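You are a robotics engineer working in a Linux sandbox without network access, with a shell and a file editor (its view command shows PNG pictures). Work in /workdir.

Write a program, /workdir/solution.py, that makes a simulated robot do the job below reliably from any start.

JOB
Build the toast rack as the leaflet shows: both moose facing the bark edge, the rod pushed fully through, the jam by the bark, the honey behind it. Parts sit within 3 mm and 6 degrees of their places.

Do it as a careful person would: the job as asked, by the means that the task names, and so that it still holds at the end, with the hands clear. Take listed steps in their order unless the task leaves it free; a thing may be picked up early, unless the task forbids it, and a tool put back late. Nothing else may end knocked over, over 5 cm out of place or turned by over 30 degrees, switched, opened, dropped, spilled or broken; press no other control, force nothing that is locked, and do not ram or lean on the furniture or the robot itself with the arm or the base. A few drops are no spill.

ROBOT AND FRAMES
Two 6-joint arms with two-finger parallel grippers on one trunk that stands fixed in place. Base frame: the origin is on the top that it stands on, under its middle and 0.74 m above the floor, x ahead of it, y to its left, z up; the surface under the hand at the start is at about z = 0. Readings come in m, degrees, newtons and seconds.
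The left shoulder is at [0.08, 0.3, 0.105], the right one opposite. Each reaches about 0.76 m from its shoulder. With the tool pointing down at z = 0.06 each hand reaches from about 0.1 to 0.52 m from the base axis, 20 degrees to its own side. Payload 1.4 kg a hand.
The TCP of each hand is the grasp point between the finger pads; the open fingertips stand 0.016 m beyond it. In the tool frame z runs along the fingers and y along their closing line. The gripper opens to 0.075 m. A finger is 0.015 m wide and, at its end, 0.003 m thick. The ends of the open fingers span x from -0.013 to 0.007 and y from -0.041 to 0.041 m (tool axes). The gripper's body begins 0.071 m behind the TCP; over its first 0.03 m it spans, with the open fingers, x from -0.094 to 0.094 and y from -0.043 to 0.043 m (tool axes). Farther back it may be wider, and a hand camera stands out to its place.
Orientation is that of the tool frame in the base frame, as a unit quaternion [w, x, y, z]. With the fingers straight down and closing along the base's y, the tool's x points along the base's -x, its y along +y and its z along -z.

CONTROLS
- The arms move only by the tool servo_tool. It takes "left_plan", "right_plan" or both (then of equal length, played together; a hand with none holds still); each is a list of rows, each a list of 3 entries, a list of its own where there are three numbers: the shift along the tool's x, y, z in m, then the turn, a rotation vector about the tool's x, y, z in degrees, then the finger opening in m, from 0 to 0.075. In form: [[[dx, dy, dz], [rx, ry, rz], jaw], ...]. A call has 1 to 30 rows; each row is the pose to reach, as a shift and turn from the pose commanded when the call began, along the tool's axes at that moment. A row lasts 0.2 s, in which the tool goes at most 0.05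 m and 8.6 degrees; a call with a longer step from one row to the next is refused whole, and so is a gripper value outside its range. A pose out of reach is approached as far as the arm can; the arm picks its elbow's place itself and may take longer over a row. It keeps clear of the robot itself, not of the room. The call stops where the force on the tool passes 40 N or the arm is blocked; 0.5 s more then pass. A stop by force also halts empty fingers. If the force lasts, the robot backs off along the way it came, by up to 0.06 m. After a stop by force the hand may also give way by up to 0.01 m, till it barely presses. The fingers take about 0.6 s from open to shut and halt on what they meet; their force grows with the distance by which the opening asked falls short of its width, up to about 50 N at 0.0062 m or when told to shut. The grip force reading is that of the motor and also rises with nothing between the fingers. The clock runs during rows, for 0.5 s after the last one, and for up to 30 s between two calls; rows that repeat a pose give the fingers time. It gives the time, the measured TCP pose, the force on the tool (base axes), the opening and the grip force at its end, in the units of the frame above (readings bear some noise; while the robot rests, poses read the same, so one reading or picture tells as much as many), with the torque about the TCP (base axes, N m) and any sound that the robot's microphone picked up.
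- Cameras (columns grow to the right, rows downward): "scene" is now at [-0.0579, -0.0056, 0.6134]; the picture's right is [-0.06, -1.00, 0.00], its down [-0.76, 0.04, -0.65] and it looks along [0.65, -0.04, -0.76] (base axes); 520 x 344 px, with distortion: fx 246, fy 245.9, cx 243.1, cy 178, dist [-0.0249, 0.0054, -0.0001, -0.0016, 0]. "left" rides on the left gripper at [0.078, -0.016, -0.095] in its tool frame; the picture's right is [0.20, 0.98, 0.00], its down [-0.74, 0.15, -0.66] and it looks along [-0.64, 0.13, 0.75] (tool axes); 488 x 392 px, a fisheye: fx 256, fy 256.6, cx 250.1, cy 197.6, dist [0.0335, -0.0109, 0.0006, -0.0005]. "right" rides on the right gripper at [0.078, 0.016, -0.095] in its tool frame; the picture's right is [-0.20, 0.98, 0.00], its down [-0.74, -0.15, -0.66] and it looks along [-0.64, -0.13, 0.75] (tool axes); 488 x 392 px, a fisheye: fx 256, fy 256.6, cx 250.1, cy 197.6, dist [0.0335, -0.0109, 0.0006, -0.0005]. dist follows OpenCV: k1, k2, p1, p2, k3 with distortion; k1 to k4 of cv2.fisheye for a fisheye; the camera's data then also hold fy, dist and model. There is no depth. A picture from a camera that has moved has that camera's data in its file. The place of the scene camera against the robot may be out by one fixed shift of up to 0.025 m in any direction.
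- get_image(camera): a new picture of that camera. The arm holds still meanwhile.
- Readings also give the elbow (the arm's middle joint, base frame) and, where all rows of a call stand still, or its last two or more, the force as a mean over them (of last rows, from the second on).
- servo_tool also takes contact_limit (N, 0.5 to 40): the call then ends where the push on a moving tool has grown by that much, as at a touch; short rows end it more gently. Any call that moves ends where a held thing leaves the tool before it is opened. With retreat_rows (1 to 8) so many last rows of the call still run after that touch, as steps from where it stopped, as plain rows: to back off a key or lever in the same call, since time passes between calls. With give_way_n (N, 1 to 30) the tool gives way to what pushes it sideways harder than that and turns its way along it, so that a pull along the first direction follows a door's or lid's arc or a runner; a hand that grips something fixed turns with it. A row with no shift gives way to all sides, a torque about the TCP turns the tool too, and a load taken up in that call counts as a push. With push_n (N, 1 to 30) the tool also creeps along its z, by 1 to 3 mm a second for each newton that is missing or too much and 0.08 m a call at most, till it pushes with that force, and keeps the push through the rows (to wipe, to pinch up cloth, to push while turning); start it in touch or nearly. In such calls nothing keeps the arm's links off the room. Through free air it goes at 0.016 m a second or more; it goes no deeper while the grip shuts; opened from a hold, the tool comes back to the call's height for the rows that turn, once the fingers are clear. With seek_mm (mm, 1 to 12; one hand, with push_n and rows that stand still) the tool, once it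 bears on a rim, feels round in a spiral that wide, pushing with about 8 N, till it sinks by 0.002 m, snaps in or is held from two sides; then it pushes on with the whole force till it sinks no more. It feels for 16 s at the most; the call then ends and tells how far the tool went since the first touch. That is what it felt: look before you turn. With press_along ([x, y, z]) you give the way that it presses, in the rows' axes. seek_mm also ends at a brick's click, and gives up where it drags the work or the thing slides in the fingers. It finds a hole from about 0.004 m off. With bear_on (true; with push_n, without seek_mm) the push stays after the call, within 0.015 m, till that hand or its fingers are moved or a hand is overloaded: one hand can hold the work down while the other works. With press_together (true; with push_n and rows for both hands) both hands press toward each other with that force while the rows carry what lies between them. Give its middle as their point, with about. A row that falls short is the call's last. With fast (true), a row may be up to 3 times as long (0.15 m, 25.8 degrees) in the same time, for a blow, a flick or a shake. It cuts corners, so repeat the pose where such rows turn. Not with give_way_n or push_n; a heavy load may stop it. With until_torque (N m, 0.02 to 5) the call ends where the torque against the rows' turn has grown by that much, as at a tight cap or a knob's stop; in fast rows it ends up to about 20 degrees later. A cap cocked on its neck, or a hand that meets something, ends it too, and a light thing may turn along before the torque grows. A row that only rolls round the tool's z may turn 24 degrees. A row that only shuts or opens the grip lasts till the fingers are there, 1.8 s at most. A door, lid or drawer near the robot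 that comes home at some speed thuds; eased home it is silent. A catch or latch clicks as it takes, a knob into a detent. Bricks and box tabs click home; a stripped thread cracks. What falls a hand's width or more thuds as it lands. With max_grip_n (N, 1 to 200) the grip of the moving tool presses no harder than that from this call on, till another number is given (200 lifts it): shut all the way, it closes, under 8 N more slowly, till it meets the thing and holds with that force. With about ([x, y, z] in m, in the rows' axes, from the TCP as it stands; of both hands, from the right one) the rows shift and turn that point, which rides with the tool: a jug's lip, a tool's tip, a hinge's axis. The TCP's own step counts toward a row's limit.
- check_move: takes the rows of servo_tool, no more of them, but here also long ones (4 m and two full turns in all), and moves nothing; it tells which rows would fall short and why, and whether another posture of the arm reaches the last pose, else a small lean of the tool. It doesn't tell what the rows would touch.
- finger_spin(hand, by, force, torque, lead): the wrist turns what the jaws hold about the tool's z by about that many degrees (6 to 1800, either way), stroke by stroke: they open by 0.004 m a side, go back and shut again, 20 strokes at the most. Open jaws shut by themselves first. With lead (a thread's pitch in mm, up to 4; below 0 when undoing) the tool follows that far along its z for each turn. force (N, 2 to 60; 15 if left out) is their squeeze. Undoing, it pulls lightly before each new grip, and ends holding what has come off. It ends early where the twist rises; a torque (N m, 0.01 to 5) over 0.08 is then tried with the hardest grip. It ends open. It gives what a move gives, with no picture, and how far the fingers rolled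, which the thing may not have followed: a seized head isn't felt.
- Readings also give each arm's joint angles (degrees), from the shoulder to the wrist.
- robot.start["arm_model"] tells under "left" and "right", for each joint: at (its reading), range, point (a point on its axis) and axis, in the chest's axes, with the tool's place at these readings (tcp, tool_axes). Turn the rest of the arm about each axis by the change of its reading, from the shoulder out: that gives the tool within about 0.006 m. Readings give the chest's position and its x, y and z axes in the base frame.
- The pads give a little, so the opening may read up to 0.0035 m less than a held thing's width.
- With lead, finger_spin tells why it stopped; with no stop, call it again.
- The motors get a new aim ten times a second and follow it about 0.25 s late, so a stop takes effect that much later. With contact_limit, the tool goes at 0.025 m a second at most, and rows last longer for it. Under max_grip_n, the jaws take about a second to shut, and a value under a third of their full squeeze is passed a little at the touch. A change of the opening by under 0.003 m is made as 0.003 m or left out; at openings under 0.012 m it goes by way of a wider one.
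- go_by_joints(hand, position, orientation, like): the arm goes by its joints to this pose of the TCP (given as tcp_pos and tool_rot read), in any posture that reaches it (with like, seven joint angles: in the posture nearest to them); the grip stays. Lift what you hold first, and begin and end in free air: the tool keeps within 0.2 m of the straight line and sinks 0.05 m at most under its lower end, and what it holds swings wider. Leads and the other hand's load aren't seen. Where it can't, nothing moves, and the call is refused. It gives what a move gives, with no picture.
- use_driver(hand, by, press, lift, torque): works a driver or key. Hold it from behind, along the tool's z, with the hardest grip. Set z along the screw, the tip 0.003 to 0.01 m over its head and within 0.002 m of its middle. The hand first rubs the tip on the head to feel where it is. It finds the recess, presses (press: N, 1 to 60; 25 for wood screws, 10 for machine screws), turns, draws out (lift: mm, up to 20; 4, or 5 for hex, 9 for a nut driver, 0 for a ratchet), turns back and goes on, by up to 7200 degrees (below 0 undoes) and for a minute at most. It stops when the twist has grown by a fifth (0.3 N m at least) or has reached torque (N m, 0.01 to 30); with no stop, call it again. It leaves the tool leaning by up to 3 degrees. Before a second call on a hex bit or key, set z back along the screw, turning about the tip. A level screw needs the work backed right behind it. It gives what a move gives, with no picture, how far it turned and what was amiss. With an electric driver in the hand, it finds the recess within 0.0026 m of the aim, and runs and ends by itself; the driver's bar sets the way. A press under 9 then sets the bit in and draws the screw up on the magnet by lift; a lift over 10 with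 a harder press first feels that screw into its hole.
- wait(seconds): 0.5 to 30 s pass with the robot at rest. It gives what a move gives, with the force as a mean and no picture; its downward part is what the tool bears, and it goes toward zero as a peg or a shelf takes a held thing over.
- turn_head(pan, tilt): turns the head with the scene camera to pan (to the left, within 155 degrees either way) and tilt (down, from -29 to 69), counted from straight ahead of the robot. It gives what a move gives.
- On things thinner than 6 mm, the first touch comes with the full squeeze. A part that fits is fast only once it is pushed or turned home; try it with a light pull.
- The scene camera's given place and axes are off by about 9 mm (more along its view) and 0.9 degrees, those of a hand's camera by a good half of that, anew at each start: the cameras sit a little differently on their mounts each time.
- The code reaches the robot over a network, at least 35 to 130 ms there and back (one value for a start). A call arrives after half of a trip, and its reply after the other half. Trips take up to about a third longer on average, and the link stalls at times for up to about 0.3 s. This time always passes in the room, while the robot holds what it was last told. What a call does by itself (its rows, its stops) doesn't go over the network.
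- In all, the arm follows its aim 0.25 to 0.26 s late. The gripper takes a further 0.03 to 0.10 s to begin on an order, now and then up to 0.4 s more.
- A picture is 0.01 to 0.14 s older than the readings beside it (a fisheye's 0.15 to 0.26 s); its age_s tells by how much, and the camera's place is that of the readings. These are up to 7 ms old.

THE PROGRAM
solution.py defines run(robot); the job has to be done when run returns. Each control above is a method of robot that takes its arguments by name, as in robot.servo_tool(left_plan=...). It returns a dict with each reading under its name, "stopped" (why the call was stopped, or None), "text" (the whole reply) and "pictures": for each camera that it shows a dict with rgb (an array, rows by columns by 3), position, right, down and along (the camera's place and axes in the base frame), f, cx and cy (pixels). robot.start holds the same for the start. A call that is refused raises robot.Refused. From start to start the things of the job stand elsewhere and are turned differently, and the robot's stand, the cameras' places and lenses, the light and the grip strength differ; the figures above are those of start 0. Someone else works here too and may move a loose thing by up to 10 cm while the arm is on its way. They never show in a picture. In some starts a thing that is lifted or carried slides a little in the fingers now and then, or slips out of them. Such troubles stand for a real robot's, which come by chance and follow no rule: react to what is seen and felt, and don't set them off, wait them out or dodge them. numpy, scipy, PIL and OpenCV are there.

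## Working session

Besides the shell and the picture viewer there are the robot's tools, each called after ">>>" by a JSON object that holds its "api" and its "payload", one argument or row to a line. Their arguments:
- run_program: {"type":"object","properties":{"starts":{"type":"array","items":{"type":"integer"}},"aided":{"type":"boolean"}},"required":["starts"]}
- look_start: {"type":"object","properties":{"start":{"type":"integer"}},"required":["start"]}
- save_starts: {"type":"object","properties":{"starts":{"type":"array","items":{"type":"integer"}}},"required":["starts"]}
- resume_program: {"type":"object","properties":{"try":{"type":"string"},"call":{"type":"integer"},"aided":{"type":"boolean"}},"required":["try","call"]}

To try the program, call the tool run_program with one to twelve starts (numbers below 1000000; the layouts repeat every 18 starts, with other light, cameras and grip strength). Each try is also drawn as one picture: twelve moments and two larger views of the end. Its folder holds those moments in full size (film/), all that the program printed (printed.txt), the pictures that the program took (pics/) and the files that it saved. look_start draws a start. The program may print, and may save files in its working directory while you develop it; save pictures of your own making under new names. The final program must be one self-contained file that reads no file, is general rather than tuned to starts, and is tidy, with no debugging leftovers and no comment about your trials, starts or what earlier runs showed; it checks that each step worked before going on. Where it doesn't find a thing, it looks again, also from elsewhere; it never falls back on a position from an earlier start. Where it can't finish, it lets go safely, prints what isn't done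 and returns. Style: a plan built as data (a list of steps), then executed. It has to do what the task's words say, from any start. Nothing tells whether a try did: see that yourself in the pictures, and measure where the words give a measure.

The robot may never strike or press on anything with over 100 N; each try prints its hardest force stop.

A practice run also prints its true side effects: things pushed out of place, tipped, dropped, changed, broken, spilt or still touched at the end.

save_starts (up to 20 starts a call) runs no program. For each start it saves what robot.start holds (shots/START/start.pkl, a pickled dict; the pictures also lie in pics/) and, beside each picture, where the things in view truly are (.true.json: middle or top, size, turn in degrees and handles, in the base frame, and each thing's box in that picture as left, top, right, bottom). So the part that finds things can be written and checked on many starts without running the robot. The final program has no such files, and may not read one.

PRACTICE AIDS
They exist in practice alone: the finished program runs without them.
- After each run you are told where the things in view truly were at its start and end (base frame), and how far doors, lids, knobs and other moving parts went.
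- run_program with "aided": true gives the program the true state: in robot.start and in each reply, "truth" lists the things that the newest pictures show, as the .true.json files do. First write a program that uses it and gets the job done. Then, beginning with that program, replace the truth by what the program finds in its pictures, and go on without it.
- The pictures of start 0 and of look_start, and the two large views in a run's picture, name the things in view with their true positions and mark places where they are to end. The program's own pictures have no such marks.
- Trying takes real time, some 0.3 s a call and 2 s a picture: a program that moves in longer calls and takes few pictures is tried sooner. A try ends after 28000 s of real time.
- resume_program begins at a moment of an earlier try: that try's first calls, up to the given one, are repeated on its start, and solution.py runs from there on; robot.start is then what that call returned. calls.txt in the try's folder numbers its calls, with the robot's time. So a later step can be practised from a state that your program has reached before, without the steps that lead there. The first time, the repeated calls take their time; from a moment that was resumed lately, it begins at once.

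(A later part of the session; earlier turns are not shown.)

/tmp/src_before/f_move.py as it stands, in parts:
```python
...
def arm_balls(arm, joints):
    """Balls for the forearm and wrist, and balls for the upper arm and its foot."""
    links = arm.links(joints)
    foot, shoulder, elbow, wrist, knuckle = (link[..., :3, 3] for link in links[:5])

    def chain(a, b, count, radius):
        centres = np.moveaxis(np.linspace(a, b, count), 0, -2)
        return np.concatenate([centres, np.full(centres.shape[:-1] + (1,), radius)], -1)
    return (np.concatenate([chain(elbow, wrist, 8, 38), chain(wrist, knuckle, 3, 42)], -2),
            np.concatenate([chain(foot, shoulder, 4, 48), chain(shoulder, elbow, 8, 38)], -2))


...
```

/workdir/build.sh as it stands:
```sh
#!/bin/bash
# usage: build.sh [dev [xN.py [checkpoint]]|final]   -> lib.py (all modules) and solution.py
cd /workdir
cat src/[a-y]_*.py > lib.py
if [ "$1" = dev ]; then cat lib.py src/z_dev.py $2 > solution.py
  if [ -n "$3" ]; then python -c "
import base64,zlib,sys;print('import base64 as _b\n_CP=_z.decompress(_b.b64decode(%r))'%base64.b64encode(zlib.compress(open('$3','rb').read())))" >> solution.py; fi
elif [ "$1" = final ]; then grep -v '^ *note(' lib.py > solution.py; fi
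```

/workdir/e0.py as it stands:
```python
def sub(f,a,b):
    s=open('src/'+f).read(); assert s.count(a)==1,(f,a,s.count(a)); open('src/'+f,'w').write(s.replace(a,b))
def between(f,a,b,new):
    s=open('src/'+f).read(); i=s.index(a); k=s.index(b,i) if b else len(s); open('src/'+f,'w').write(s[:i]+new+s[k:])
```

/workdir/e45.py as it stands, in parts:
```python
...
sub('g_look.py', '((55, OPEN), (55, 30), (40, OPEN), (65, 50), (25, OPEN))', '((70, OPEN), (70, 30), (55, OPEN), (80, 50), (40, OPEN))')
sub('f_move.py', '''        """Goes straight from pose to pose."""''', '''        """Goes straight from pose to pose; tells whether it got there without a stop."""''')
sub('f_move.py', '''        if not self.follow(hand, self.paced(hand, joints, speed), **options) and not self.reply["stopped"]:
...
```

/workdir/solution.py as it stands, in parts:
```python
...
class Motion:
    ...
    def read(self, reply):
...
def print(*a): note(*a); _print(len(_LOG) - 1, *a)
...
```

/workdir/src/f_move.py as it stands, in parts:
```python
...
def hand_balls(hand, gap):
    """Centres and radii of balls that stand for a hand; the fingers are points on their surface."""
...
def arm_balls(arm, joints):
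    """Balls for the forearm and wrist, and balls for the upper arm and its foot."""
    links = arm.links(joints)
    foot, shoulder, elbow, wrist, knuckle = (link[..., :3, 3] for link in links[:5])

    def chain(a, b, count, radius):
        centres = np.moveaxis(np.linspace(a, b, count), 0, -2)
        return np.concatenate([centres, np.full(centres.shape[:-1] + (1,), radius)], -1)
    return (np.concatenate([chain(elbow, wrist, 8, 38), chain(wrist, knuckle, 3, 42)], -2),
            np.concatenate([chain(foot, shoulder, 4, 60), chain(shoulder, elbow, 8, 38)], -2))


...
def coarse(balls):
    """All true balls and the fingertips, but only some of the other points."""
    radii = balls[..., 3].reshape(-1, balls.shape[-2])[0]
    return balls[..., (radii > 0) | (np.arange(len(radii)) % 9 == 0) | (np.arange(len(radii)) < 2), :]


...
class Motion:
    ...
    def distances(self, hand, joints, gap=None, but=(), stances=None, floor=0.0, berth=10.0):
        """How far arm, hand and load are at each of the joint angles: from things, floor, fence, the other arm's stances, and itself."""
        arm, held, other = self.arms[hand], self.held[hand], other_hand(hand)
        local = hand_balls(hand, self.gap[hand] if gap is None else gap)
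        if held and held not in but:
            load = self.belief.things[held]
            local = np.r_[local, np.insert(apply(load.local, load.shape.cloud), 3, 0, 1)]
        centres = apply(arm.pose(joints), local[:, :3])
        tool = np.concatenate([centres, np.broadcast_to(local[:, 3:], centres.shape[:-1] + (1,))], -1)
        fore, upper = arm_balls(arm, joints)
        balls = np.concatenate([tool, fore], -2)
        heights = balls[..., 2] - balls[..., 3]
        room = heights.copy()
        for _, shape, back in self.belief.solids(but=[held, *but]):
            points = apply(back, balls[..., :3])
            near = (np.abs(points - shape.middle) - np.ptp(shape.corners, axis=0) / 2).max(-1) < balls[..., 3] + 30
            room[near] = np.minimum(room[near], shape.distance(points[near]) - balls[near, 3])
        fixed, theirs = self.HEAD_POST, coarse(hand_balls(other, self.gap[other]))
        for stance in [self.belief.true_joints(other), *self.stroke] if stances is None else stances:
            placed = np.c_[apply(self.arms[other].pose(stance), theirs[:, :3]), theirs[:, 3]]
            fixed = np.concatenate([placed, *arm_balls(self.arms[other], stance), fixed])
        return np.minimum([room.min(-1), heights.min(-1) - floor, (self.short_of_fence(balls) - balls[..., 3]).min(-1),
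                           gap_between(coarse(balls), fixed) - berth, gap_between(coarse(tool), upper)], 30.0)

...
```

```bash
cd /workdir; cat src/g_look.py
```

```text
# ---------------------------------------------------------------- looking

def yaw_of(pose):
    return np.degrees(np.arctan2(pose[1, 0], pose[0, 0]))


class Looker(Motion):
    """Chooses viewpoints and takes pictures."""

    def __init__(self, robot):
        super().__init__(robot)
        self.album = deque(maxlen=20)

    def rest(self):
        """Lets the arms settle after a move."""
        if self.moved:
            self.read(self.robot.wait(seconds=0.5))
            self.moved = False

    def snap(self, hand, *names, least=0.5):
        """Takes a picture from where the hand is; gives those of the named things that fit in it."""
        self.rest()
        if not self.missing:
            self.album.clear()
        self.album.append(self.picture(hand))
        return [name for name in names if self.belief.observe(self.album[-1], name, least)]

    def landmarks(self):
        """The block and what stands in its holes or in those of a board."""
        return [name for name, thing in self.belief.things.items() if name not in self.missing
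                and (name == "block" or thing.parent in ("block", *PACKING) and thing.shape is not ROD)]

    def look(self, hand, *names):
        """Refreshes the places of the named things and of all that stands near; gives those of the named that were seen."""
        eye = self.belief.pose(hand + " camera")[:3, 3]
        near = [name for name in self.landmarks() if name not in names and norm(self.belief.pose(name)[:3, 3] - eye) < 300]
        seen = self.snap(hand, *names)
        for name in near:
            self.belief.observe(self.album[-1], name, 0.75)
        return seen

    def view(self, hand, target, distance=(170, 380), slant=(10, 55), heading=(-180, 180), unlike=()):
        """Takes the camera to where it sees a point in the free part of its picture, unlike the given pictures."""
        arm, count = self.arms[hand], 5000
        self.make_way(hand)
        mount = self.belief.things[hand + " camera"].local
        draw = lambda limits: self.rng.uniform(*limits, count)
        headings, lengths = draw(heading), draw(distance)
        sights = shift(*target) @ turn("z", headings) @ turn("y", -draw(slant)) @ turn("z", draw((-40, 40))) @ DOWN
        cameras = sights @ shift(z=-lengths) @ turn("z", 90) @ turn("x", -draw((12, 28))) @ turn("y", draw((-15, 15)))
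        tools = cameras @ inv(mount)
        joints = arm.joints(tools)
        usable = (arm.leeway(joints) > 7) & (np.minimum(tools[:, 2, 3], cameras[:, 2, 3] - 20) > self.floor + 37)
        cameras, joints, lengths = cameras[usable], joints[usable], lengths[usable]
        sight_lines = target + unit(cameras[:, None, :3, 3] - target) * np.arange(45, 160, 5)[:, None]
        costs = lengths / 100 + norm(joints - self.belief.true_joints(hand), axis=1) / 150
        costs += 2 * np.clip(1 - self.belief.distance(sight_lines).min(1) / 15, 0, 1)
        for picture in unlike:
            if picture.hand == hand:
                apart = norm(cameras[:, :3, 3] - (arm.pose(picture.joints[hand]) @ mount)[:3, 3], axis=1)
                costs += 3 * np.exp(-apart / 70) + 3 * np.exp(-norm(joints - picture.joints[hand], axis=1) / 35)
        order = np.argsort(costs)
        groups = (order[k:k + 40] for k in range(0, len(order), 40))
        roomy = (k for group in groups for k in group[self.clearance(hand, joints[group], floor=self.floor, berth=55) > 20][:2])
        for k in islice(roomy, 4):
            with suppress(NoWay):
                self.travel(hand, arm.pose(joints[k]))
                return True
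        return False

    def views(self, hand, target, count, pictures=None, **limits):
        """Goes to one new view of a place after another; what is taken at each is added to the pictures."""
        pictures = [] if pictures is None else pictures
        for _ in range(count):
            if self.view(hand, target, unlike=pictures, **limits):
                yield
                pictures.append(self.album[-1])

    def close_views(self, target, count, **limits):
        """Pictures of a place from several sides, each tied to the block and the panels that it shows."""
        hand, pictures = self.free_hand(target), []
        for _ in self.views(hand, target, count, pictures, **limits):
            self.snap(hand, *self.landmarks(), least=0.75)
        return pictures

    def free_hand(self, point):
        return min(HANDS, key=lambda hand: (bool(self.held[hand]), norm(self.arms[hand].base - point)))

    def rise(self, hand):
        """Lifts a hand straight up above all that may stand on the table."""
        pose = self.belief.pose(hand)
        swing = turn("z", -self.joints[hand][0])
        for lean in (20, 25, 30, 35, 40):
            goal = frame((swing @ turn("y", -lean) @ inv(swing) @ pose)[:3, :3], (*pose[:2, 3], 215))
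            if self.leeway(hand, self.arms[hand].joints(goal)) > 6:
                break
        self.slide(hand, goal, speed=150)

    def from_base(self, hand, swing, out, up, lean):
        """A tool pose in the plane of an arm that is swung toward its own side."""
        return shift(*self.arms[hand].base) @ turn("z", swing if hand == "left" else -swing) @ shift(out, 0, up) @ turn("y", -lean) @ DOWN

    def parking(self, hand):
        return self.from_base(hand, 18, 230, 235, 25)

    def stand_by(self, hand):
        """Takes a hand to its own side, high above the parts."""
        self.travel(hand, self.parking(hand))
        self.parked[hand] = True

    def make_way(self, hand):
        """Takes the other hand out of the way unless it holds something."""
        other = other_hand(hand)
        if not self.parked[other] and not self.held[other]:
            self.stand_by(other)


# ---------------------------------------------------------------- finding

class Finder(Looker):
    """Finds the things of the job, at first and again whenever one is not where it was."""

    def __init__(self, robot):
        super().__init__(robot)
        self.calibrated, self.surveyed = set(), set()

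    def pose_at(self, place):
        return self.belief.pose(place.parent) @ place.local

    def offset(self, name, place):
        """The twist from a place to a thing."""
        return to_twist(inv(self.pose_at(place)) @ self.belief.pose(name))

    def prepare(self):
        """Learns how the cameras sit, and the errors of each arm from its views of the block."""
        for hand in HANDS:
            if hand not in self.calibrated:
                self.rise(hand)
        for hand in HANDS:
            if hand not in self.calibrated:
                self.calibrate_camera(hand)
                self.calibrated.add(hand)
        for hand in HANDS:
            if hand not in self.surveyed:
                self.find_block(hand, moved=False)
                self.surveyed.add(hand)
                self.missing.discard("block")

    def find_parts(self):
        for name in ("block", *PACKING, *PARTS):
            if name in PARTS and self.fence is None:
                self.find_leaflet()
            if name in self.missing:
                self.locate(name)

    def locate(self, name):
        """Makes sure of a thing and tells whether it was where believed; if not, finds it and what it stood on anew."""
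        self.missing.add(name)
        for hand in HANDS:
            if self.held[hand] and not self.parked[hand]:
                self.stand_by(hand)
        there = name in self.belief.things and self.confirm(name)
        if not there:
            parent = name in self.belief.things and self.belief.things[name].parent
            if not parent or self.locate(parent) or not self.confirm(name):
                if name == "block":
                    self.find_block(self.free_hand(self.belief.middle(name)), moved=True)
                elif name in PACKING:
                    self.find_board(name)
                else:
                    self.find_loose(name)
        self.missing.discard(name)
        return there

    def confirm(self, name):
        """Tells whether a thing shows where it is believed to be: for a board anything on it will do, but the block needs a panel too."""
        target, children = self.belief.middle(name), self.belief.children(name)
        hand, witnesses = self.free_hand(target), [child for child in children if name == "block" and child not in self.missing]
        for _ in self.views(hand, target, 3):
            if self.snap(hand, name, *children * (name in PACKING), least=0.65):
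                if not witnesses or any(self.belief.observe(self.album[-1], child, 0.65) for child in witnesses):
                    return True
        return False

    def calibrate_camera(self, hand):
        """Learns how the camera sits on the hand from the fingers, seen against the wall."""
        fits = 0
        for lean, gap in ((70, OPEN), (70, 30), (55, OPEN), (80, 50), (40, OPEN)):
            self.asked[hand] = gap
            self.travel(hand, self.from_base(hand, 0, 300, 290, lean))
            fits += len(self.snap(hand, hand, least=0.7))
            if fits == 2:
                return
        raise Trouble(f"the {hand} camera does not see its fingers")

    def find_block(self, hand, moved):
        """Finds the block with one hand and fits it in several views; unless it has moved, any shift is the arm's error."""
        belief, side, pictures = self.belief, 1 if hand == "left" else -1, []
        for attempt, y in enumerate((100, 0, 200, -120, 50, 150)):
            known = "block" in belief.things
            centre = belief.pose("block")[:3, 3] if known else np.array([310, y * side, BLOCK_HEIGHT])
            if not self.view(hand, centre, distance=(260, 400), unlike=pictures):
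                continue
            self.snap(hand)
            pictures.append(self.album[-1])
            anew = moved or not known or attempt > 1
            yaws = np.arange(-45, 46, 3) if attempt < 4 else np.arange(-180, 180, 3)
            if known and not anew:
                yaws = yaw_of(belief.pose("block")) + np.arange(-12, 13, 3)
            attitudes = [shift(z=BLOCK_HEIGHT + rise) @ turn("z", yaw) for yaw in yaws for rise in (-18, -9, 0, 9, 18)]
            for _, guess in sweep(belief, pictures[-1:], [(BLOCK, np.eye(4))], attitudes, centre, (130, 210) if anew else 75)[:5]:
                trial = belief.copy()
                if anew:
                    trial.put("block", None, shift(z=BLOCK_HEIGHT - guess[2, 3]) @ guess, spread((60, 60, 0.3), (0.1, 0.1, 20)), BLOCK)
                if trial.observe(pictures[-1], "block", 0.7, guess):
                    belief.adopt(trial)
                    for _ in self.views(hand, belief.pose("block")[:3, 3], 4, pictures, distance=(200, 400), slant=(5, 55)):
                        self.snap(hand)
                    self.settle_block(pictures[-4:], (0, PITCH, -PITCH) if anew else (0,))
                    return
        raise Trouble(f"the {hand} camera did not find the block")

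    def settle_block(self, pictures, steps):
        """Fits the block and what stands in it at several steps along its row of slots, which look alike, and keeps the best."""
        trials = []
        for step in steps:
            trial = self.belief.copy()
            trial.things["block"].local = trial.things["block"].local @ shift(y=step)
            trial.loosen("block", spread((0.5, 1, 0), (0, 0, 0.3)))
            names = ["block", *trial.children("block")]
            trials.append((sum(trial.observe(picture, name, 0.65) for picture in pictures for name in names), trial))
        self.belief.adopt(max(trials, key=lambda entry: entry[0])[1])
        self.present()

    def find_board(self, name):
        """Finds a parts board by what stands on it; the moose board usually lies to the left of the block."""
        belief, side, packing = self.belief, 1 if name == "moose board" else -1, PACKING[name]
        if name in belief.things:
            packing = {part: (PARTS[part], belief.things[part].local) for part in belief.children(name)}
        parts = list(packing.values()) or [(BOARD, np.eye(4))]
        for offset in (280, 330, 220, -280):
            centre = belief.pose("block")[:3, 3] + (30, offset * side, 10)
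            hand, pictures = self.free_hand(centre), []
            for _ in self.views(hand, centre, 3, pictures, distance=(250, 360), slant=(35, 62), heading=(-45, 45)):
                self.snap(hand, "block", least=0.65)
            attitudes = [turn("z", yaw) for yaw in np.arange(-30, 31, 2.5)]
            for _, guess in sweep(belief, pictures, parts, attitudes, centre - (40, 0, 0), (110, 120))[:2]:
                trial = belief.copy()
                trial.put(name, None, guess, spread((5, 5, 0.3), (0.1, 0.1, 2.5)), BOARD)
                for part, (shape, local) in packing.items():
                    trial.put(part, name, local, spread(2, 1) if shape is ROD else spread((0.4, 0.4, 0.3), (0.7, 0.2, 0.6)), shape)
                seen = {part for picture in pictures for part in packing or [name] if trial.observe(picture, part)}
                if len(seen) >= max(len(packing) - 1, 1):
                    belief.adopt(trial)
                    self.present()
                    self.missing |= packing.keys() - seen
                    return
        raise Trouble(f"the {name} was not found")

    def find_leaflet(self):
        """Finds the leaflet in the pictures at hand; if it is not in them, the hands stay short of the boards' far edge."""
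        belief, pictures = self.belief, list(self.album)[-12::2]
        self.fence = belief.pose("moose board")[0, 3] + 150, belief.pose("block")[1, 3]
        attitudes = [turn("z", yaw) for yaw in np.arange(-10, 11, 2.5)]
        for _, guess in sweep(belief, pictures, [(LEAFLET, np.eye(4))], attitudes, belief.pose("block")[:3, 3] + (190, -25, 0), 90)[:2]:
            trial = belief.copy()
            trial.put("leaflet", None, guess, spread((6, 6, 0.5), (0.1, 0.3, 2.5)), LEAFLET)
            if sum(trial.observe(picture, "leaflet", 0.4) > 0 for picture in pictures) > 1:
                belief.put("leaflet", None, trial.pose("leaflet"), spread(2, 0.5), LEAFLET)
                self.fence = belief.pose("leaflet")[:2, 3] + (60, 0)
                break
        self.present()

    def find_loose(self, name):
        """Looks for a part by its shape where it was, then by its colour: in the pictures at hand, there, and all around the block."""
        if name in self.belief.things:
            self.lose(name)
            if self.fit_loose(name, self.last_seen[name]):
                return
        middle, tried = self.belief.pose("block")[1, 3], []
        near = [self.last_seen[name] * (1, 1, 0)] * 3 if name in self.last_seen else [None]
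        for place in near + [(x, middle + y, 0) for y in (280, 100, 420, -100, -280) for x in (230, 430)]:
            pictures = self.album if place is None else self.close_views(place, 2, distance=(250, 420))
            spots = [spot for spot in coloured_spots(self.belief, pictures, PARTS[name]) if -430 < spot[1] - middle < 560]
            spots.sort(key=lambda spot: (sum(norm(spot - other) < 30 for other in tried), place is not None and norm(spot - place) > 150))
            for spot in spots[:3]:
                tried.append(spot)
                if self.fit_loose(name, spot):
                    return
        self.missing.add("block")
        raise Trouble(f"the {name} was not found")

    def fit_loose(self, name, near):
        """Looks closely at a place and fits a part near it, whichever way it lies."""
        pictures = self.close_views(near, 3, distance=(200, 380))
        found = self.fit_best(name, pictures, (jar_guesses if name in JARS else flat_guesses)(self.belief, pictures, name, near))
        if found and name in JARS and lid_contrast(self.belief, pictures, name) < -0.1:
            self.belief.things[name].local = self.belief.things[name].local @ turn("x", 180)
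        self.present()
        return found

    def fit_best(self, name, pictures, guesses):
        """Takes the guess that fits the pictures best, if one fits two of them well."""
        best = 0, None
        for place, sigma, bonus, about in guesses:
            trial = self.belief.copy()
            trial.put(name, *place, sigma, PARTS[name], about)
            shares = sorted(trial.observe(picture, name, 0.4) for picture in pictures)
            sunk = apply(trial.pose(name), PARTS[name].cloud)[:, 2].min() < -9
            if len(shares) > 1 and shares[-2] > 0.52 and shares[-1] > 0.6 and not sunk:
                best = max(best, (np.mean(shares[-3:]) + bonus, trial), key=lambda entry: entry[0])
        if best[1]:
            self.belief.adopt(best[1])
        self.present()
        return bool(best[1])
```

```bash
cd /workdir; python - <<'E'
from e0 import *
sub('f_move.py','chain(foot, shoulder, 4, 60)','chain(foot, shoulder, 4, 48)')
sub('f_move.py','''        fixed, theirs = self.HEAD_POST, coarse(hand_balls(other, self.gap[other]))
''','''        fixed = np.r_[self.HEAD_POST, [(*self.arms[other].base[:2], z, 60) for z in (35, 95)]]
        theirs = coarse(hand_balls(other, self.gap[other]))
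''')
E
./build.sh; diff -r src /tmp/src_before; (python t8.py 0 1 2 3 4 5 6 7 8 > t8a.new 2>&1 &  python t8.py 9 10 11 12 13 14 15 16 17 > t8b.new 2>&1; wait); diff <(cat t8a.new t8b.new | sed 's/cpu [0-9]* rows [0-9]*//') <(cat t8a.base t8b.base| sed 's/cpu [0-9]* rows [0-9]*//')
```

```text
diff -r src/f_move.py /tmp/src_before/f_move.py
49c49
<     HEAD_POST = np.array([(0, 0, 10, 70)] + [(-20 - z / 15, 0, z, 45) for z in range(0, 600, 40)])
---
>     HEAD_POST = np.array([(-20 - z / 15, 0, z, 45) for z in range(0, 600, 40)])
130,131c130
<         fixed = np.r_[self.HEAD_POST, [(*self.arms[other].base[:2], z, 60) for z in (35, 95)]]
<         theirs = coarse(hand_balls(other, self.gap[other]))
---
>         fixed, theirs = self.HEAD_POST, coarse(hand_balls(other, self.gap[other]))
```

```bash
cd /workdir; cat src/a_kit.py | cut -c1-220 | head -330
```

```text
"""Builds the toast rack: panels into the block, the rod through them, the jars into the wells.

Lengths are millimetres, poses are 4 x 4 matrices, and twists are (shift, rotation vector).
The hand cameras fit outlines of the known parts; one Kalman filter turns those fits into the
places of the parts and the errors of the arms.
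"""
from collections import Counter, deque, namedtuple
from contextlib import suppress
from copy import copy
from itertools import islice, product

import cv2
import numpy as np
from numpy.linalg import inv, norm
from scipy.sparse.csgraph import dijkstra
from scipy.spatial.transform import Rotation

HANDS = ("left", "right")


class Trouble(Exception):
    """A step did not work."""


class NoWay(Trouble):
    """A hand cannot get to where it should."""


# ---------------------------------------------------------------- geometry

def frame(rotation=np.eye(3), origin=(0, 0, 0)):
    """Poses from rotations and origins, either of which may be a stack."""
    rotation, origin = np.asarray(rotation, float), np.asarray(origin, float)
    pose = np.zeros(np.broadcast_shapes(rotation.shape[:-2], origin.shape[:-1]) + (4, 4))
    pose[..., :3, :3], pose[..., :3, 3], pose[..., 3, 3] = rotation, origin, 1
    return pose


def shift(x=0.0, y=0.0, z=0.0):
    return frame(origin=np.stack(np.broadcast_arrays(x, y, z), -1))


def turn(axis, degrees):
    angle = np.radians(degrees)
    i, j = {"x": (1, 2), "y": (2, 0), "z": (0, 1)}[axis]
    pose = frame(origin=np.zeros(np.shape(angle) + (3,)))
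    pose[..., i, i] = pose[..., j, j] = np.cos(angle)
    pose[..., j, i], pose[..., i, j] = np.sin(angle), -np.sin(angle)
    return pose


def from_twist(twist):
    twist = np.asarray(twist, float)
    return frame(Rotation.from_rotvec(twist[..., 3:]).as_matrix(), twist[..., :3])


def to_twist(pose):
    return np.concatenate([pose[..., :3, 3], Rotation.from_matrix(pose[..., :3, :3]).as_rotvec()], -1)


def adjoint(pose):
    """Takes a twist in the axes of the pose to the axes that the pose is given in."""
    rotation = pose[:3, :3]
    return np.block([[rotation, np.cross(pose[:3, 3], rotation.T).T], [np.zeros((3, 3)), rotation]])


def apply(pose, points):
    return np.asarray(points, float) @ np.swapaxes(pose[..., :3, :3], -1, -2) + pose[..., None, :3, 3]


def unit(vectors):
    return vectors / (norm(vectors, axis=-1, keepdims=True) + 1e-12)


def spread(millimetres, degrees):
    """Standard deviations of a twist."""
    return np.r_[np.broadcast_to(millimetres, 3), np.radians(np.broadcast_to(degrees, 3))]


def within(twists, millimetres, degrees):
    return (np.abs(twists) < spread(millimetres, degrees)).all(-1)


def combinations(*choices):
    """The columns of a table of all combinations of the choices."""
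    return np.array([np.hstack(row) for row in product(*choices)]).T


def along(corners, spacing, closed=True):
    """Points and directions at the middles of equal pieces of the sides of a polygon."""
    corners = np.asarray(corners, float)
    points, directions = [], []
    for a, b in zip(corners, np.roll(corners, -1, 0) if closed else corners[1:]):
        count = max(1, round(norm(b - a) / spacing))
        points += [a + (b - a) * (k + 0.5) / count for k in range(count)]
        directions += [unit(b - a)] * count
    return np.array(points), np.array(directions)


DOWN = turn("y", 180)


# ---------------------------------------------------------------- shapes

PALE, DARK, GREEN, BROWN, RED, YELLOW, AMBER, SCARLET = range(8)

# Each tone as a mix of the logarithms of red, green and blue; it is about 1 higher on a thing than around it.
TONES = np.float32([(0.8, 0.9, 0.3), (-0.571, -0.643, -0.214), (-2.5, 2.5, 0), (2.5, -4.167, 0), (2, -2, 0), (-6, 10, -4),
                    (0, 2.5, -2.5), (1.5, -0.5, 0)])

Outline = namedtuple("Outline", "points directions outward tones")


def subset(outline, keep):
    return Outline(*(column[keep] for column in outline))


class Section:
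    """Signed distance to a plane polygon."""

    def __init__(self, corners):
        corners = np.asarray(corners, float)
        self.low, self.high = corners.min(0) - 40, corners.max(0) + 40
        image = np.zeros(((self.high - self.low) * 2 + 2).astype(int)[::-1], np.uint8)
        cv2.fillPoly(image, [np.round((corners - self.low) * 2).astype(np.int32)], 1)
        outside, inside = (cv2.distanceTransform(part, cv2.DIST_L2, 5) for part in (1 - image, image))
        self.field = (outside - inside) / 2

    def distance(self, u, v):
        near_u, near_v = np.clip(u, self.low[0], self.high[0]), np.clip(v, self.low[1], self.high[1])
        inner = self.field[((near_v - self.low[1]) * 2 + 0.5).astype(int), ((near_u - self.low[0]) * 2 + 0.5).astype(int)]
        return inner + np.hypot(u - near_u, v - near_v)


class Solid:
    """A polyhedron made of rings of corners, joined by quadrilaterals and capped at both ends."""

    convex = False

    def __init__(self, rings, tones):
        self.corners = rings.reshape(-1, 3)
        self.middle = (self.corners.min(0) + self.corners.max(0)) / 2
        self.radius = norm(self.corners - self.middle, axis=1).max()
        self.tones, self.colour = set(tones), tones[-1]
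        index = np.arange(len(self.corners)).reshape(rings.shape[:2])
        onward = np.roll(index, -1, 1)
        bands = np.stack([index[:-1], onward[:-1], onward[1:], index[1:]], -1).reshape(-1, 4)
        self.faces = [index[0, ::-1], index[-1], *bands]
        self.centres = np.array([self.corners[face].mean(0) for face in self.faces])
        normals = np.array([np.cross(self.corners[f], self.corners[np.roll(f, -1)]).sum(0) for f in self.faces])
        self.normals = unit(normals) * np.sign((normals * self.centres).sum())
        sides = {}
        for number, face in enumerate(self.faces):
            for a, b in zip(face, np.roll(face, -1)):
                sides.setdefault((min(a, b), max(a, b)), []).append(number)
        columns = []
        for (a, b), pair in sides.items():
            points, directions = along(self.corners[[a, b]], 2.0, closed=False)
            count = len(points)
            columns.append((points, directions, np.tile(pair, (count, 1)), np.full(count, tones[a // rings.shape[1]])))
        self.points, self.directions, self.sides, self.point_tones = map(np.concatenate, zip(*columns))
        self.cloud = self.points[np.unique(self.points // 8, axis=0, return_index=True)[1]]

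    def front(self, eye):
        """Which faces are turned to the eye; a cap that is seen at a graze only mirrors the room, and does not count."""
        return (self.normals * unit(eye - self.centres)).sum(1) > 0.17 * (np.arange(len(self.faces)) < 2)

    def outline(self, eye):
        """The edges that part faces turned to the eye from the others."""
        rim = np.not_equal(*self.front(eye)[self.sides].T)
        outward = unit(np.cross(self.directions[rim], self.points[rim] - eye))
        outward *= np.sign((outward * self.normals[self.sides[rim]].sum(1)).sum(1))[:, None]
        return Outline(self.points[rim], self.directions[rim], outward, self.point_tones[rim])


class Prism(Solid):
    """A polygon in x and z, drawn out along y."""

    def __init__(self, corners, width, tone):
        self.polygon, self.width, self.section = np.array(corners, float), width, Section(corners)
        ring = np.concatenate([np.linspace(a, b, int(norm(b - a) // 25) + 1, endpoint=False)
                               for a, b in zip(self.polygon, np.roll(self.polygon, -1, 0))])
        super().__init__(np.array([np.insert(ring, 1, y, 1) for y in (-width / 2, width / 2)]), [tone] * 2)

    def distance(self, points):
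        flat = self.section.distance(points[..., 0], points[..., 2])
        side = np.abs(points[..., 1]) - self.width / 2
        return np.hypot(np.maximum(flat, 0), np.maximum(side, 0)) + np.minimum(np.maximum(flat, side), 0)


class Lathe(Solid):
    """A profile of (radius, z, tone), turned about z."""

    def __init__(self, profile):
        radii, heights, tones = np.array(profile).T
        self.section = Section(np.c_[np.r_[radii, -radii[::-1]], np.r_[heights, heights[::-1]]])
        angles = np.arange(32) * np.pi / 16
        rings = [np.c_[r * np.cos(angles), r * np.sin(angles), np.full(32, z)] for r, z in zip(radii, heights)]
        super().__init__(np.array(rings), tones.astype(int))

    def distance(self, points):
        return self.section.distance(np.hypot(points[..., 0], points[..., 1]), points[..., 2])


class Jar(Lathe):
    """A jar, known by its outline and by the seam under its lid, where a tone falls off upward or downward."""

    convex = True

    def __init__(self, body, lid, seam, sense):
        super().__init__([(19.3, -24.5, body), (21.3, -22.3, body), (21.3, 15.5, lid), (21.3, 24.5, lid)])
        self.colour = body
        ring = np.c_[np.cos(np.arange(48) * np.pi / 24), np.sin(np.arange(48) * np.pi / 24), np.zeros(48)]
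        self.seam = Outline(ring * 21.2 + (0, 0, 15.3), np.cross(ring, (0, 0, 1)), np.tile((0, 0, sense), (48, 1)), np.full(48, seam))

    def outline(self, eye):
        """From close above only the lid counts, for there the glass mirrors what is around it."""
        facing = (unit(eye - self.seam.points) * self.seam.points * (1, 1, 0)).sum(1) > 5
        outline = Outline(*map(np.concatenate, zip(super().outline(eye), subset(self.seam, facing))))
        return subset(outline, outline.points[:, 2] > 14) if 0.7 * norm(eye) < eye[2] < 150 else outline


class Rimmed(Prism):
    """A pale thing, known by the rims in the plane of its top: holes run clockwise, its border the other way."""

    convex = True

    def __init__(self, corners, width, top, rims):
        super().__init__(corners, width, PALE)
        rims = [along(rim, 3.5 if np.ptp(rim, axis=0).max() < 50 else 8.0) for rim in rims]
        points, directions = (np.insert(np.concatenate(column), 2, 0, 1) for column in zip(*rims))
        directions = directions @ top[:3, :3].T
        self.rims = Outline(apply(top, points), directions, np.cross(directions, top[:3, 2]), np.full(len(points), PALE))

    def outline(self, eye):
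        return self.rims


# ---------------------------------------------------------------- the kit

BOX = np.array([(1, 1), (1, -1), (-1, -1), (-1, 1)])
RING = np.c_[np.cos(np.arange(36) * np.pi / 18), -np.sin(np.arange(36) * np.pi / 18)]


def slot_rim(slot):
    return apply(slot, np.insert(BOX * (20.75, 3.8), 2, 0, 1))[:, :2]


# Block: the origin is the middle of its top, x leads away from the bark and y towards the wells.
BLOCK_HEIGHT, WELL_DEPTH, PITCH = 34.0, 14.0, 26.0
SLOTS = [shift(1.0, 42.5 - PITCH * k) for k in range(7)]
WELLS = {"jam": (-28.1, 97.6), "honey": (30.0, 97.6)}
BLOCK = Rimmed([(-59, 0), (-59, -BLOCK_HEIGHT), (61, -BLOCK_HEIGHT), (61, 0)], 265.0, shift(),
                [*map(slot_rim, SLOTS), *(RING * 22.5 + well for well in WELLS.values()), BOX[::-1] * (59.6, 132.1) + (1, 0)])

# Parts boards: the origin is the middle of the underside, and two rails with two seats each run along y.
SEATS = [shift(x, y, 26.5) @ turn("z", -90) for x in (5, 90) for y in (57.8, -57.8)]
BOARD = Rimmed([(-125, 0), (125, 0), (125, 10), (103, 10), (103, 26), (77, 26), (77, 10), (18, 10), (18, 26),
                 (-8, 26), (-8, 10), (-125, 10)], 230.0, shift(z=26), [*map(slot_rim, SEATS)])

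# Leaflet: the origin is the middle of its lower edge, and it leans back along x.
LEAFLET = Rimmed([(0, 0), (193, 0), (159, 265)], 420.0, turn("y", -59), [BOX[::-1] * (154.5, 210) + (154.5, 0)])

# Panels: the origin is the middle of the root of the tab, x leads away from the head and z up.
TAB_WIDTH, TAB_DEPTH, THICKNESS, HOLE_HEIGHT = 40.0, 14.0, 6.0, 12.0


def panel(figure, tone):
    half = TAB_WIDTH / 2
    foot = [(-40, 22), (-40, 0), (-half, 0), (-half, -TAB_DEPTH), (half, -TAB_DEPTH), (half, 0), (40, 0), (40, 22)]
    return Prism(foot + figure, THICKNESS, tone)


def fir(top):
    tiers = [(36.7, 0.0), (15.3, 0.36), (28.1, 0.338), (9.5, 0.67), (19.2, 0.649), (0.9, 1.0)]
    side = [(x, 22 + part * (top - 22)) for x, part in tiers]
    return panel(side + [(-x, z) for x, z in side[::-1]], GREEN)


MOOSE = panel([(32.5, 22), (31.7, 42.9), (37.4, 55), (29.4, 59.3), (7.6, 58), (-6.1, 62.2), (-14.3, 68.9), (-11.5, 74.5),
               (-0.7, 73.2), (10.1, 78.4), (11.5, 85.2), (4.8, 80.3), (2.1, 87.9), (-2, 80.4), (-6, 89.3), (-10.1, 81),
               (-15.5, 89.3), (-16.7, 78.5), (-23.6, 78.4), (-25, 89.3), (-29, 82.5), (-35.7, 90.4), (-34.4, 78.7),
               (-27.6, 73.2), (-37, 63.6), (-34.4, 58.4), (-26.6, 59.5), (-22.2, 42.1), (-22.1, 22)], BROWN)
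SMALL_FIR, MEDIUM_FIR, TALL_FIR = fir(78.0), fir(98.0), fir(118.0)

# Rod: the origin is the inner face of the knob, and z leads to the point.
ROD_LENGTH, KNOB_LENGTH = 172.0, 22.0
ROD = Lathe([(7.5, -KNOB_LENGTH, BROWN), (9, 1.5 - KNOB_LENGTH, BROWN), (9, 0, BROWN),
             *((3.8, z, AMBER) for z in (0, 40, 80, 120, ROD_LENGTH - 9)), (1.1, ROD_LENGTH, AMBER)])

# Jars: the origin is the middle, and z leads to the lid.
JAR_HEIGHT = 49.0
JARS = {"jam": Jar(RED, RED, SCARLET, -1), "honey": Jar(AMBER, YELLOW, RED, 1)}

# What each board brings, and where on it.
PACKING = {
    "moose board": {"first moose": (MOOSE, SEATS[0]), "second moose": (MOOSE, SEATS[1]), "tall fir": (TALL_FIR, SEATS[3])},
    "fir board": {"first small fir": (SMALL_FIR, SEATS[0]), "second small fir": (SMALL_FIR, SEATS[1]),
                  "first medium fir": (MEDIUM_FIR, SEATS[2]), "second medium fir": (MEDIUM_FIR, SEATS[3]),
                  "rod": (ROD, shift(-95, -75, 27) @ turn("x", -90))},
}
PARTS = {name: shape for packing in PACKING.values() for name, (shape, _) in packing.items()} | JARS

# Where a thing is to stand: what carries it, and its pose there.
Place = namedtuple("Place", "parent local")

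LINE_UP = (MOOSE, SMALL_FIR, MEDIUM_FIR, TALL_FIR, MEDIUM_FIR, SMALL_FIR, MOOSE)
ROD_HOME = Place("block", SLOTS[-1] @ shift(0, -THICKNESS / 2, HOLE_HEIGHT) @ turn("x", -90))


def rod_at(depth):
    """The place of the rod with its point so far past the face of the last moose."""
    return Place("block", ROD_HOME.local @ shift(z=depth - ROD_LENGTH))


def well_of(name):
    return Place("block", shift(*WELLS[name], JAR_HEIGHT / 2 - WELL_DEPTH))
```

```bash
cd /workdir; ./build.sh final; python -c "import ast;ast.parse(open('solution.py').read())"; cat > unused.py <<'E'
import ast,sys,re
src=open('solution.py').read(); tree=ast.parse(src)
names=[n for n in ast.walk(tree)]
loads={}
for n in names:
    if isinstance(n,ast.Name) and isinstance(n.ctx,ast.Load): loads[n.id]=loads.get(n.id,0)+1
attrs={n.attr for n in names if isinstance(n,ast.Attribute) and isinstance(n.ctx,ast.Load)}
for n in tree.body:
    if isinstance(n,(ast.Import,ast.ImportFrom)):
        for a in n.names:
            if (a.asname or a.name) not in loads: print('import',a.name)
    elif isinstance(n,(ast.FunctionDef,ast.ClassDef)):
        if n.name not in loads: print('def',n.name)
        if isinstance(n,ast.ClassDef):
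            for m in n.body:
                if isinstance(m,ast.FunctionDef) and m.name not in attrs and not m.name.startswith('__'): print('method',n.name,m.name)
    elif isinstance(n,ast.Assign):
        for t in ast.walk(n):
            if isinstance(t,ast.Name) and isinstance(t.ctx,ast.Store) and t.id not in loads: print('global',t.id)
for n in names:
    if isinstance(n,ast.Attribute) and isinstance(n.ctx,ast.Store) and n.attr not in attrs: print('attr',n.attr,n.lineno)
    if isinstance(n,ast.FunctionDef):
        st={t.id for t in ast.walk(n) if isinstance(t,ast.Name) and isinstance(t.ctx,ast.Store)}|{a.arg for a in n.args.args}
        ld={t.id for t in ast.walk(n) if isinstance(t,ast.Name) and isinstance(t.ctx,ast.Load)}
        for v in st-ld-{'_','self'}: print('local',n.name,v)
import builtins
defined={t.id for t in names if isinstance(t,ast.Name) and isinstance(t.ctx,ast.Store)}|{a.arg for t in names if isinstance(t,ast.arguments) for a in t.args+[x for x in (t.vararg,t.kwarg) if x]+t.kwonlyargs}|{t.name for t in names if isinstance(t,(ast.FunctionDef,ast.ClassDef,ast.ExceptHandler))}|{a.asname or a.name for t in names if isinstance(t,(ast.Import,ast.ImportFrom)) for a in t.names}
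print('undefined',set(loads)-defined-set(dir(builtins)))
print('lines',src.count('\n'),'longest',max(map(len,src.split('\n'))))
E
python unused.py; grep -n 'note(\|print(\|open(\|truth' solution.py
```

```text
global _
def run
local outline eye
undefined set()
lines 2245 longest 152
2238:            print("The toast rack is built.")
2243:            print(f"Setback at '{PLAN[reached].words}': {trouble}")
2245:    print("Not done:", "; ".join(step.words for step in PLAN[reached:]))
```

```bash
cd /workdir; cat src/c_see.py src/d_belief.py
```

```text
# ---------------------------------------------------------------- pictures

def camera_pose(data):
    axes = Rotation.from_matrix(np.array([data["right"], data["down"], data["along"]]).T)
    return frame(axes.as_matrix(), np.array(data["position"]) * 1000)


def sample(image, pixels):
    """Bilinear values of an image at any array of pixels."""
    flat = pixels.reshape(-1, 2).astype(np.float32)
    grid = np.concatenate([flat, np.zeros((-len(flat) % 512, 2), np.float32)]).reshape(-1, 512, 2)
    values = cv2.remap(image, grid, None, cv2.INTER_LINEAR, borderMode=cv2.BORDER_REPLICATE)
    return values.reshape((-1,) + image.shape[2:])[:len(flat)].reshape(pixels.shape[:-1] + image.shape[2:])


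class Picture:
    """One picture of a hand's fisheye camera, with the joint angles and openings of both hands at its time."""

    def __init__(self, data, hand, joints, gaps):
        self.hand, self.joints, self.gaps = hand, dict(joints), dict(gaps)
        self.focal, self.centre = np.array([data["f"], data["fy"]]), np.array([data["cx"], data["cy"]])
        self.bending = np.r_[data["dist"][::-1], 1]
        self.rgb = cv2.GaussianBlur(data["rgb"].astype(np.float32), (0, 0), 0.6)
        self.logs = np.log(self.rgb + 6)
        rows, columns = np.indices(self.rgb.shape[:2])
        self.lens = (np.hypot(columns - self.centre[0], rows - self.centre[1]) < self.focal[0] * 1.03).astype(np.uint8)
        self.lens[:4] = self.lens[-4:] = self.lens[:, :4] = self.lens[:, -4:] = 0
        self.clear = self.lens

    def project(self, points):
        radius = np.hypot(points[..., 0], points[..., 1]) + 1e-9
        angle = np.arctan2(radius, points[..., 2])
        scale = angle * np.polyval(self.bending, np.minimum(angle, 1.4) ** 2) / radius
        return points[..., :2] * scale[..., None] * self.focal + self.centre

    def rays(self, pixels):
        plane = (pixels - self.centre) / self.focal
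        radius = norm(plane, axis=-1, keepdims=True)
        angle = radius
        for _ in range(4):
            angle = radius / np.polyval(self.bending, angle ** 2)
        return np.concatenate([unit(plane) * np.sin(angle), np.cos(angle)], -1)

    def mask_hands(self, tools):
        """Marks what the hands hide; tools holds their poses in the camera's frame."""
        hidden = np.zeros_like(self.lens)
        for hand, tool in tools.items():
            for corners in hand_parts(self.gaps[hand])[:-2 if hand == self.hand else None]:
                points = apply(tool, corners)
                if points[:, 2].max() > 5:
                    flat = (points[:, :2] / np.maximum(points[:, 2:], 5)).astype(np.float32)
                    rim = along(points[cv2.convexHull(flat, returnPoints=False)[:, 0]], 3.0)[0]
                    cv2.fillPoly(hidden, [np.round(self.project(rim)).astype(np.int32)], 1)
        self.clear = self.lens * (1 - cv2.dilate(hidden, np.ones((7, 7), np.uint8)))

    @staticmethod
    def within(mask, pixels):
        u, v = np.moveaxis(np.round(pixels).astype(int), -1, 0)
        return mask[np.clip(v, 0, mask.shape[0] - 1), np.clip(u, 0, mask.shape[1] - 1)] > 0

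    def tone(self, tones, pixels, blur=0.0):
        """How strong tones are at the pixels; the last axis but one runs with tones."""
        logs = cv2.GaussianBlur(self.logs, (0, 0), blur) if blur else self.logs
        return np.einsum("...nc,nc->...n", sample(logs, pixels), TONES[tones])

    def trace(self, outline, pose):
        """Pixels of an outline and its outward normals there; pose is the thing's in the camera's frame."""
        pixels, ahead, beside = (self.project(apply(pose, outline.points + step))
                                 for step in (0, outline.directions * 0.1, outline.outward * 0.1))
        normals = unit(ahead - pixels)[:, ::-1] * (-1, 1)
        return pixels, normals * np.sign(((beside - pixels) * normals).sum(1))[:, None]

    def outline(self, shape, pose):
        """The evenly spaced part of a shape's outline that neither the hand nor the shape itself hides."""
        eye = inv(pose)[:3, 3]
        outline = shape.outline(eye)
        pixels, normals = self.trace(outline, pose)
        keep = self.within(self.lens if isinstance(shape, Fingers) else self.clear, pixels)
        if keep.any() and not shape.convex:
            cover = np.zeros(np.multiply(self.lens.shape, 2), np.uint8)
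            corners = np.round(self.project(apply(pose, shape.corners)) * 16).astype(np.int32)
            for number in np.flatnonzero(shape.front(eye)):
                cv2.fillPoly(cover, [corners[shape.faces[number]]], 1, shift=3)
            for depth, covered in ((-1.2, True), (1.2, False), (2.5, False)):
                keep &= self.within(cover, (pixels + normals * depth) * 2) == covered
        cells = np.c_[np.round(pixels / 3), np.round(normals)][keep]
        return subset(outline, np.flatnonzero(keep)[np.unique(cells, axis=0, return_index=True)[1]])

    def edges(self, pixels, normals, tones, reach):
        """For each pixel: how far out along its normal the edge lies, less the bleed of its bright side, and whether there is one."""
        steps = np.arange(-reach - 3.5, reach + 3.6, 0.5)
        lines = pixels + normals * steps[:, None, None] + normals[:, ::-1] * (-1, 1) * np.array([-1, 0, 1])[:, None, None, None]
        colour, tone = sample(self.rgb, lines).mean(0)[3:-3], self.tone(tones, lines).mean(0)
        slope = norm(colour[5:-1] - colour[1:-5], axis=-1)
        before, here, after = slope[:-2], slope[1:-1], slope[2:]
        drop, steps = np.maximum(tone[4:-10] - tone[10:-4], (tone[:-14] - tone[14:]) / 2), steps[7:-7]
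        merit = (here >= before) * (here > after) * (drop > 0.25) * np.sqrt(here) * np.minimum(drop, 1)
        best = np.argmax(merit * np.exp(-(steps[:, None] / reach) ** 2), 0), np.arange(len(pixels))
        refined = 0.25 * (before - after)[best] / np.minimum((before - 2 * here + after)[best], -1e-6)
        inner, outer = ((side[best].mean(-1) + 1) ** 2.2 for side in (colour[1:-7], colour[7:-1]))
        bleed = 0.45 * (outer - inner) / (outer + inner)
        return steps[best[0]] + np.clip(refined, -0.25, 0.25) + bleed, merit[best] > 0

    def sensitivity(self, outline, pose, normals):
        """Pixels that each outline point moves along its normal for a twist of the thing."""
        steps = spread(0.01, 0.005)
        moved = self.project(apply(pose @ from_twist(np.diag(steps)), outline.points))
        return (((moved - self.project(apply(pose, outline.points))) * normals).sum(-1) / steps[:, None]).T


Fit = namedtuple("Fit", "twist information count share")


def fit_outline(picture, shape, pose, cov, visible, guess=None):
    """Fits a shape whose pose in the camera's frame is known within cov, a covariance of its twist."""
    rng = np.random.default_rng(0)
    twist, scatter, prior = np.zeros(6), cov * 2, inv(cov)
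    if guess is not None:
        twist, scatter = to_twist(inv(pose) @ guess), inv(prior / 2 + np.diag(spread(4, 3) ** -2))
    for _ in range(7):
        now = pose @ from_twist(twist)
        outline = visible(picture.outline(shape, now), twist)
        if len(outline.points) < 12:
            return Fit(twist, None, 0, 0.0)
        pixels, normals = picture.trace(outline, now)
        slopes = picture.sensitivity(outline, now, normals)
        doubt = np.sqrt(np.einsum("ni,ij,nj->n", slopes, scatter, slopes).mean())
        if doubt < 1.2:
            break
        few = rng.permutation(len(pixels))[:120]
        trials = twist + rng.normal(size=(900, 6)) @ np.linalg.cholesky(scatter).T
        moved = picture.project(apply(pose @ from_twist(trials), outline.points[few]))
        width = np.clip(doubt * 0.35, 1.5, 5)
        inner, outer = picture.tone(outline.tones[few], np.array([moved - normals[few] * width, moved + normals[few] * width]), width * 0.4)
        scores = np.clip(inner - outer, -0.5, 1).mean(1) - 0.004 * np.einsum("ni,ij,nj->n", trials, prior, trials)
        best = np.argsort(-scores)[:25]
        twist = trials[best[:6]].mean(0)
        scatter = np.cov(trials[best].T) + scatter * 0.05
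    for reach in (3.5, 2.5, 2.0, 2.0):
        now = pose @ from_twist(twist)
        pixels, normals = picture.trace(outline, now)
        slopes = picture.sensitivity(outline, now, normals)
        offsets, found = picture.edges(pixels, normals, outline.tones, reach)
        step = np.zeros(6)
        for _ in range(4):
            misses = offsets - slopes @ step
            weights = found / (1 + (misses / (reach * 0.25)) ** 2) / (0.35 ** 2 * (1 + found.sum() / 25))
            information = slopes.T @ (slopes * weights[:, None])
            step = np.linalg.solve(information + prior, slopes.T @ (weights * offsets) - prior @ twist)
        twist = twist + step
    good = found & (np.abs(misses) < 0.9)
    return Fit(twist, information, int(good.sum()), good.mean())


# ---------------------------------------------------------------- what is believed

class Thing:
    """A frame that rides on a parent, with the rows of its twist in the filter."""

    def __init__(self, parent, local, shape, rows):
        self.parent, self.local, self.shape, self.rows = parent, local, shape, rows


class Belief:
    """Kalman filter over the places of all things and the errors of both arms."""

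    ERROR = np.array([[1.5, 1.5, 1.5, 2.0, 2.0, 2.5], [0.3, 0.3, 0.3, 0.5, 0.5, 0.5], [0.01, 0.6, 0.6, 0.6, 0.6, 0.01],
                      [0.15, 0.15, 0.15, 0.2, 0.2, 0.3]])

    def __init__(self, arms):
        self.arms, self.things, self.cov = arms, {}, np.zeros((0, 0))
        self.errors = {hand: np.zeros_like(self.ERROR) for hand in arms}
        self.rows = {hand: self.grow(self.ERROR.ravel()) for hand in arms}
        self.joints = {}

    def copy(self):
        twin = copy(self)
        twin.cov, twin.joints = self.cov.copy(), dict(self.joints)
        twin.errors = {hand: errors.copy() for hand, errors in self.errors.items()}
        twin.things = {name: copy(thing) for name, thing in self.things.items()}
        return twin

    def adopt(self, twin):
        vars(self).update(vars(twin))

    def grow(self, sigma):
        size = len(self.cov)
        self.cov = np.pad(self.cov, (0, len(sigma)))
        self.cov[size:, size:] = np.diag(sigma ** 2)
        return slice(size, len(self.cov))

    def put(self, name, parent, local, sigma, shape=None, about=np.eye(4)):
        """Enters a thing, or forgets where it was and enters it anew."""
        if name not in self.things:
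            self.things[name] = Thing(parent, local, shape, self.grow(sigma))
        thing = self.things[name]
        thing.parent, thing.local = parent, local
        self.cov[thing.rows], self.cov[:, thing.rows] = 0, 0
        self.loosen(name, sigma, about)

    def forget(self, name):
        for child in self.children(name):
            self.forget(child)
        self.things.pop(name, None)

    def loosen(self, name, sigma, about=np.eye(4)):
        """Adds doubt about a thing, given in the axes of a pose in its frame."""
        rows, root = self.things[name].rows, adjoint(about) * sigma
        self.cov[rows, rows] += root @ root.T

    def note_joints(self, hand, joints):
        """Takes new joint readings; the play that was seen in the joints fades as they move."""
        travel = np.abs(joints - self.joints.get(hand, joints))
        kept = np.exp(-travel.mean() / 30 - travel / 40 - 0.08 * np.minimum(travel / 0.3, 1))
        rows = np.arange(len(self.cov))[self.rows[hand]][-6:]
        self.errors[hand][-1] *= kept
        self.cov[rows] *= kept[:, None]
        self.cov[:, rows] *= kept
        self.cov[rows, rows] += (1 - kept ** 2) * self.ERROR[-1] ** 2
        self.joints[hand] = joints

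    def joint_error(self, hand, joints):
        return (self.arms[hand].error_terms(joints) * self.errors[hand][:-1]).sum(-2) + self.errors[hand][-1]

    def true_joints(self, hand):
        return self.joints[hand] + self.joint_error(hand, self.joints[hand])

    def locate(self, name):
        """The pose of a frame, and its twist in base axes for each row of the filter."""
        if name is None:
            return np.eye(4), np.zeros((6, len(self.cov)))
        if name in self.arms:
            arm, joints = self.arms[name], self.true_joints(name)
            terms = np.r_[arm.error_terms(self.joints[name]), np.ones((1, 6))]
            slopes = np.zeros((6, len(self.cov)))
            slopes[:, self.rows[name]] = (arm.jacobian(joints)[:, None] * terms).reshape(6, -1)
            return arm.pose(joints), slopes
        thing = self.things[name]
        pose, slopes = self.locate(thing.parent)
        pose = pose @ thing.local
        slopes[:, thing.rows] += adjoint(pose)
        return pose, slopes

    def pose(self, name):
        if name in self.things:
            return self.pose(self.things[name].parent) @ self.things[name].local
        return self.arms[name].pose(self.true_joints(name)) if name else np.eye(4)

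    def middle(self, name):
        return apply(self.pose(name), [self.things[name].shape.middle])[0]

    def children(self, name):
        return [child for child, thing in self.things.items() if thing.parent == name]

    def relative(self, name, other):
        """The pose of a frame in another, and its twist in its own axes for each row of the filter."""
        (pose, slopes), (base, base_slopes) = self.locate(name), self.locate(other)
        return inv(base) @ pose, adjoint(inv(pose)) @ (slopes - base_slopes)

    def correct(self, slopes, cov, twist, information):
        """Takes in a fit: the twist found under the prior cov, and the information that it adds."""
        gain = self.cov @ slopes.T
        change = gain @ np.linalg.solve(cov, twist)
        self.cov = self.cov - gain @ np.linalg.solve(np.eye(6) + information @ cov, information) @ gain.T
        self.cov = (self.cov + self.cov.T) / 2
        for hand, rows in self.rows.items():
            self.errors[hand] += change[rows].reshape(self.ERROR.shape)
        for thing in self.things.values():
            thing.local = thing.local @ from_twist(change[thing.rows])

    def solids(self, but=()):
        """Names, shapes and inverse poses of the things that take up room."""
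        return [(name, thing.shape, inv(self.pose(name))) for name, thing in self.things.items()
                if isinstance(thing.shape, Solid) and name not in but]

    def distance(self, points, but=()):
        """How far points are from the nearest thing or the table."""
        return np.min([points[..., 2], *(shape.distance(apply(back, points)) for _, shape, back in self.solids(but))], 0)

    def camera(self, picture):
        """Goes back to the moment of a picture and gives the pose of its camera."""
        for hand, joints in picture.joints.items():
            self.note_joints(hand, joints)
        camera = self.pose(picture.hand + " camera")
        picture.mask_hands({hand: inv(camera) @ self.pose(hand) for hand in self.arms})
        return camera

    def sight(self, eye, rays, tones, but=()):
        """For each ray: how far it goes before it meets a thing, and whether any thing on it has one of the tones."""
        depths, alike = np.full(len(rays), 2000.0), np.zeros(len(rays), bool)
        for _, shape, back in self.solids(but):
            start, ways = apply(back, [eye])[0], rays @ back[:3, :3].T
            nearest = ways @ (shape.middle - start)
            near = np.flatnonzero(norm(start + ways * nearest[:, None] - shape.middle, axis=1) < shape.radius + 3)
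            steps = nearest[near, None] + np.arange(-shape.radius, shape.radius, 4.0)
            hits = (steps > 0) & (shape.distance(start + ways[near, None] * steps[..., None]) < (0 if PALE in shape.tones else 2))
            depths[near] = np.minimum(depths[near], np.where(hits, steps, 2000).min(1))
            alike[near] |= hits.any(1) & bool(shape.tones & tones - {PALE})
        return depths, alike

    def unhidden(self, name, eye):
        """A filter for a thing's outline: drops what lies behind other things or before things of its own tone."""
        def visible(outline, twist):
            ways = apply(self.pose(name) @ from_twist(twist), outline.points) - eye
            depths, alike = self.sight(eye, unit(ways), self.things[name].shape.tones, but=[name])
            return subset(outline, (depths > norm(ways, axis=1) + 1) & ~alike)
        return visible

    def observe(self, picture, name, least=0.5, guess=None):
        """Fits a thing, or the hand's own fingers, and gives the share of the outline found, or 0 if it is not believed."""
        camera = self.camera(picture)
        pose, slopes = self.relative(name, picture.hand + " camera")
        cov = slopes @ self.cov @ slopes.T + np.diag(spread(0.1, 0.05) ** 2)
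        if name in self.arms:
            fit = fit_outline(picture, Fingers(picture.gaps[name]), pose, cov, lambda outline, _: outline)
        else:
            fit = fit_outline(picture, self.things[name].shape, pose, cov, self.unhidden(name, camera[:3, 3]),
                              None if guess is None else inv(camera) @ guess)
        if fit.count < 15 or fit.share < least or fit.twist @ np.linalg.solve(cov, fit.twist) > 50:
            return 0.0
        self.correct(slopes, cov, fit.twist, fit.information)
        return fit.share
```

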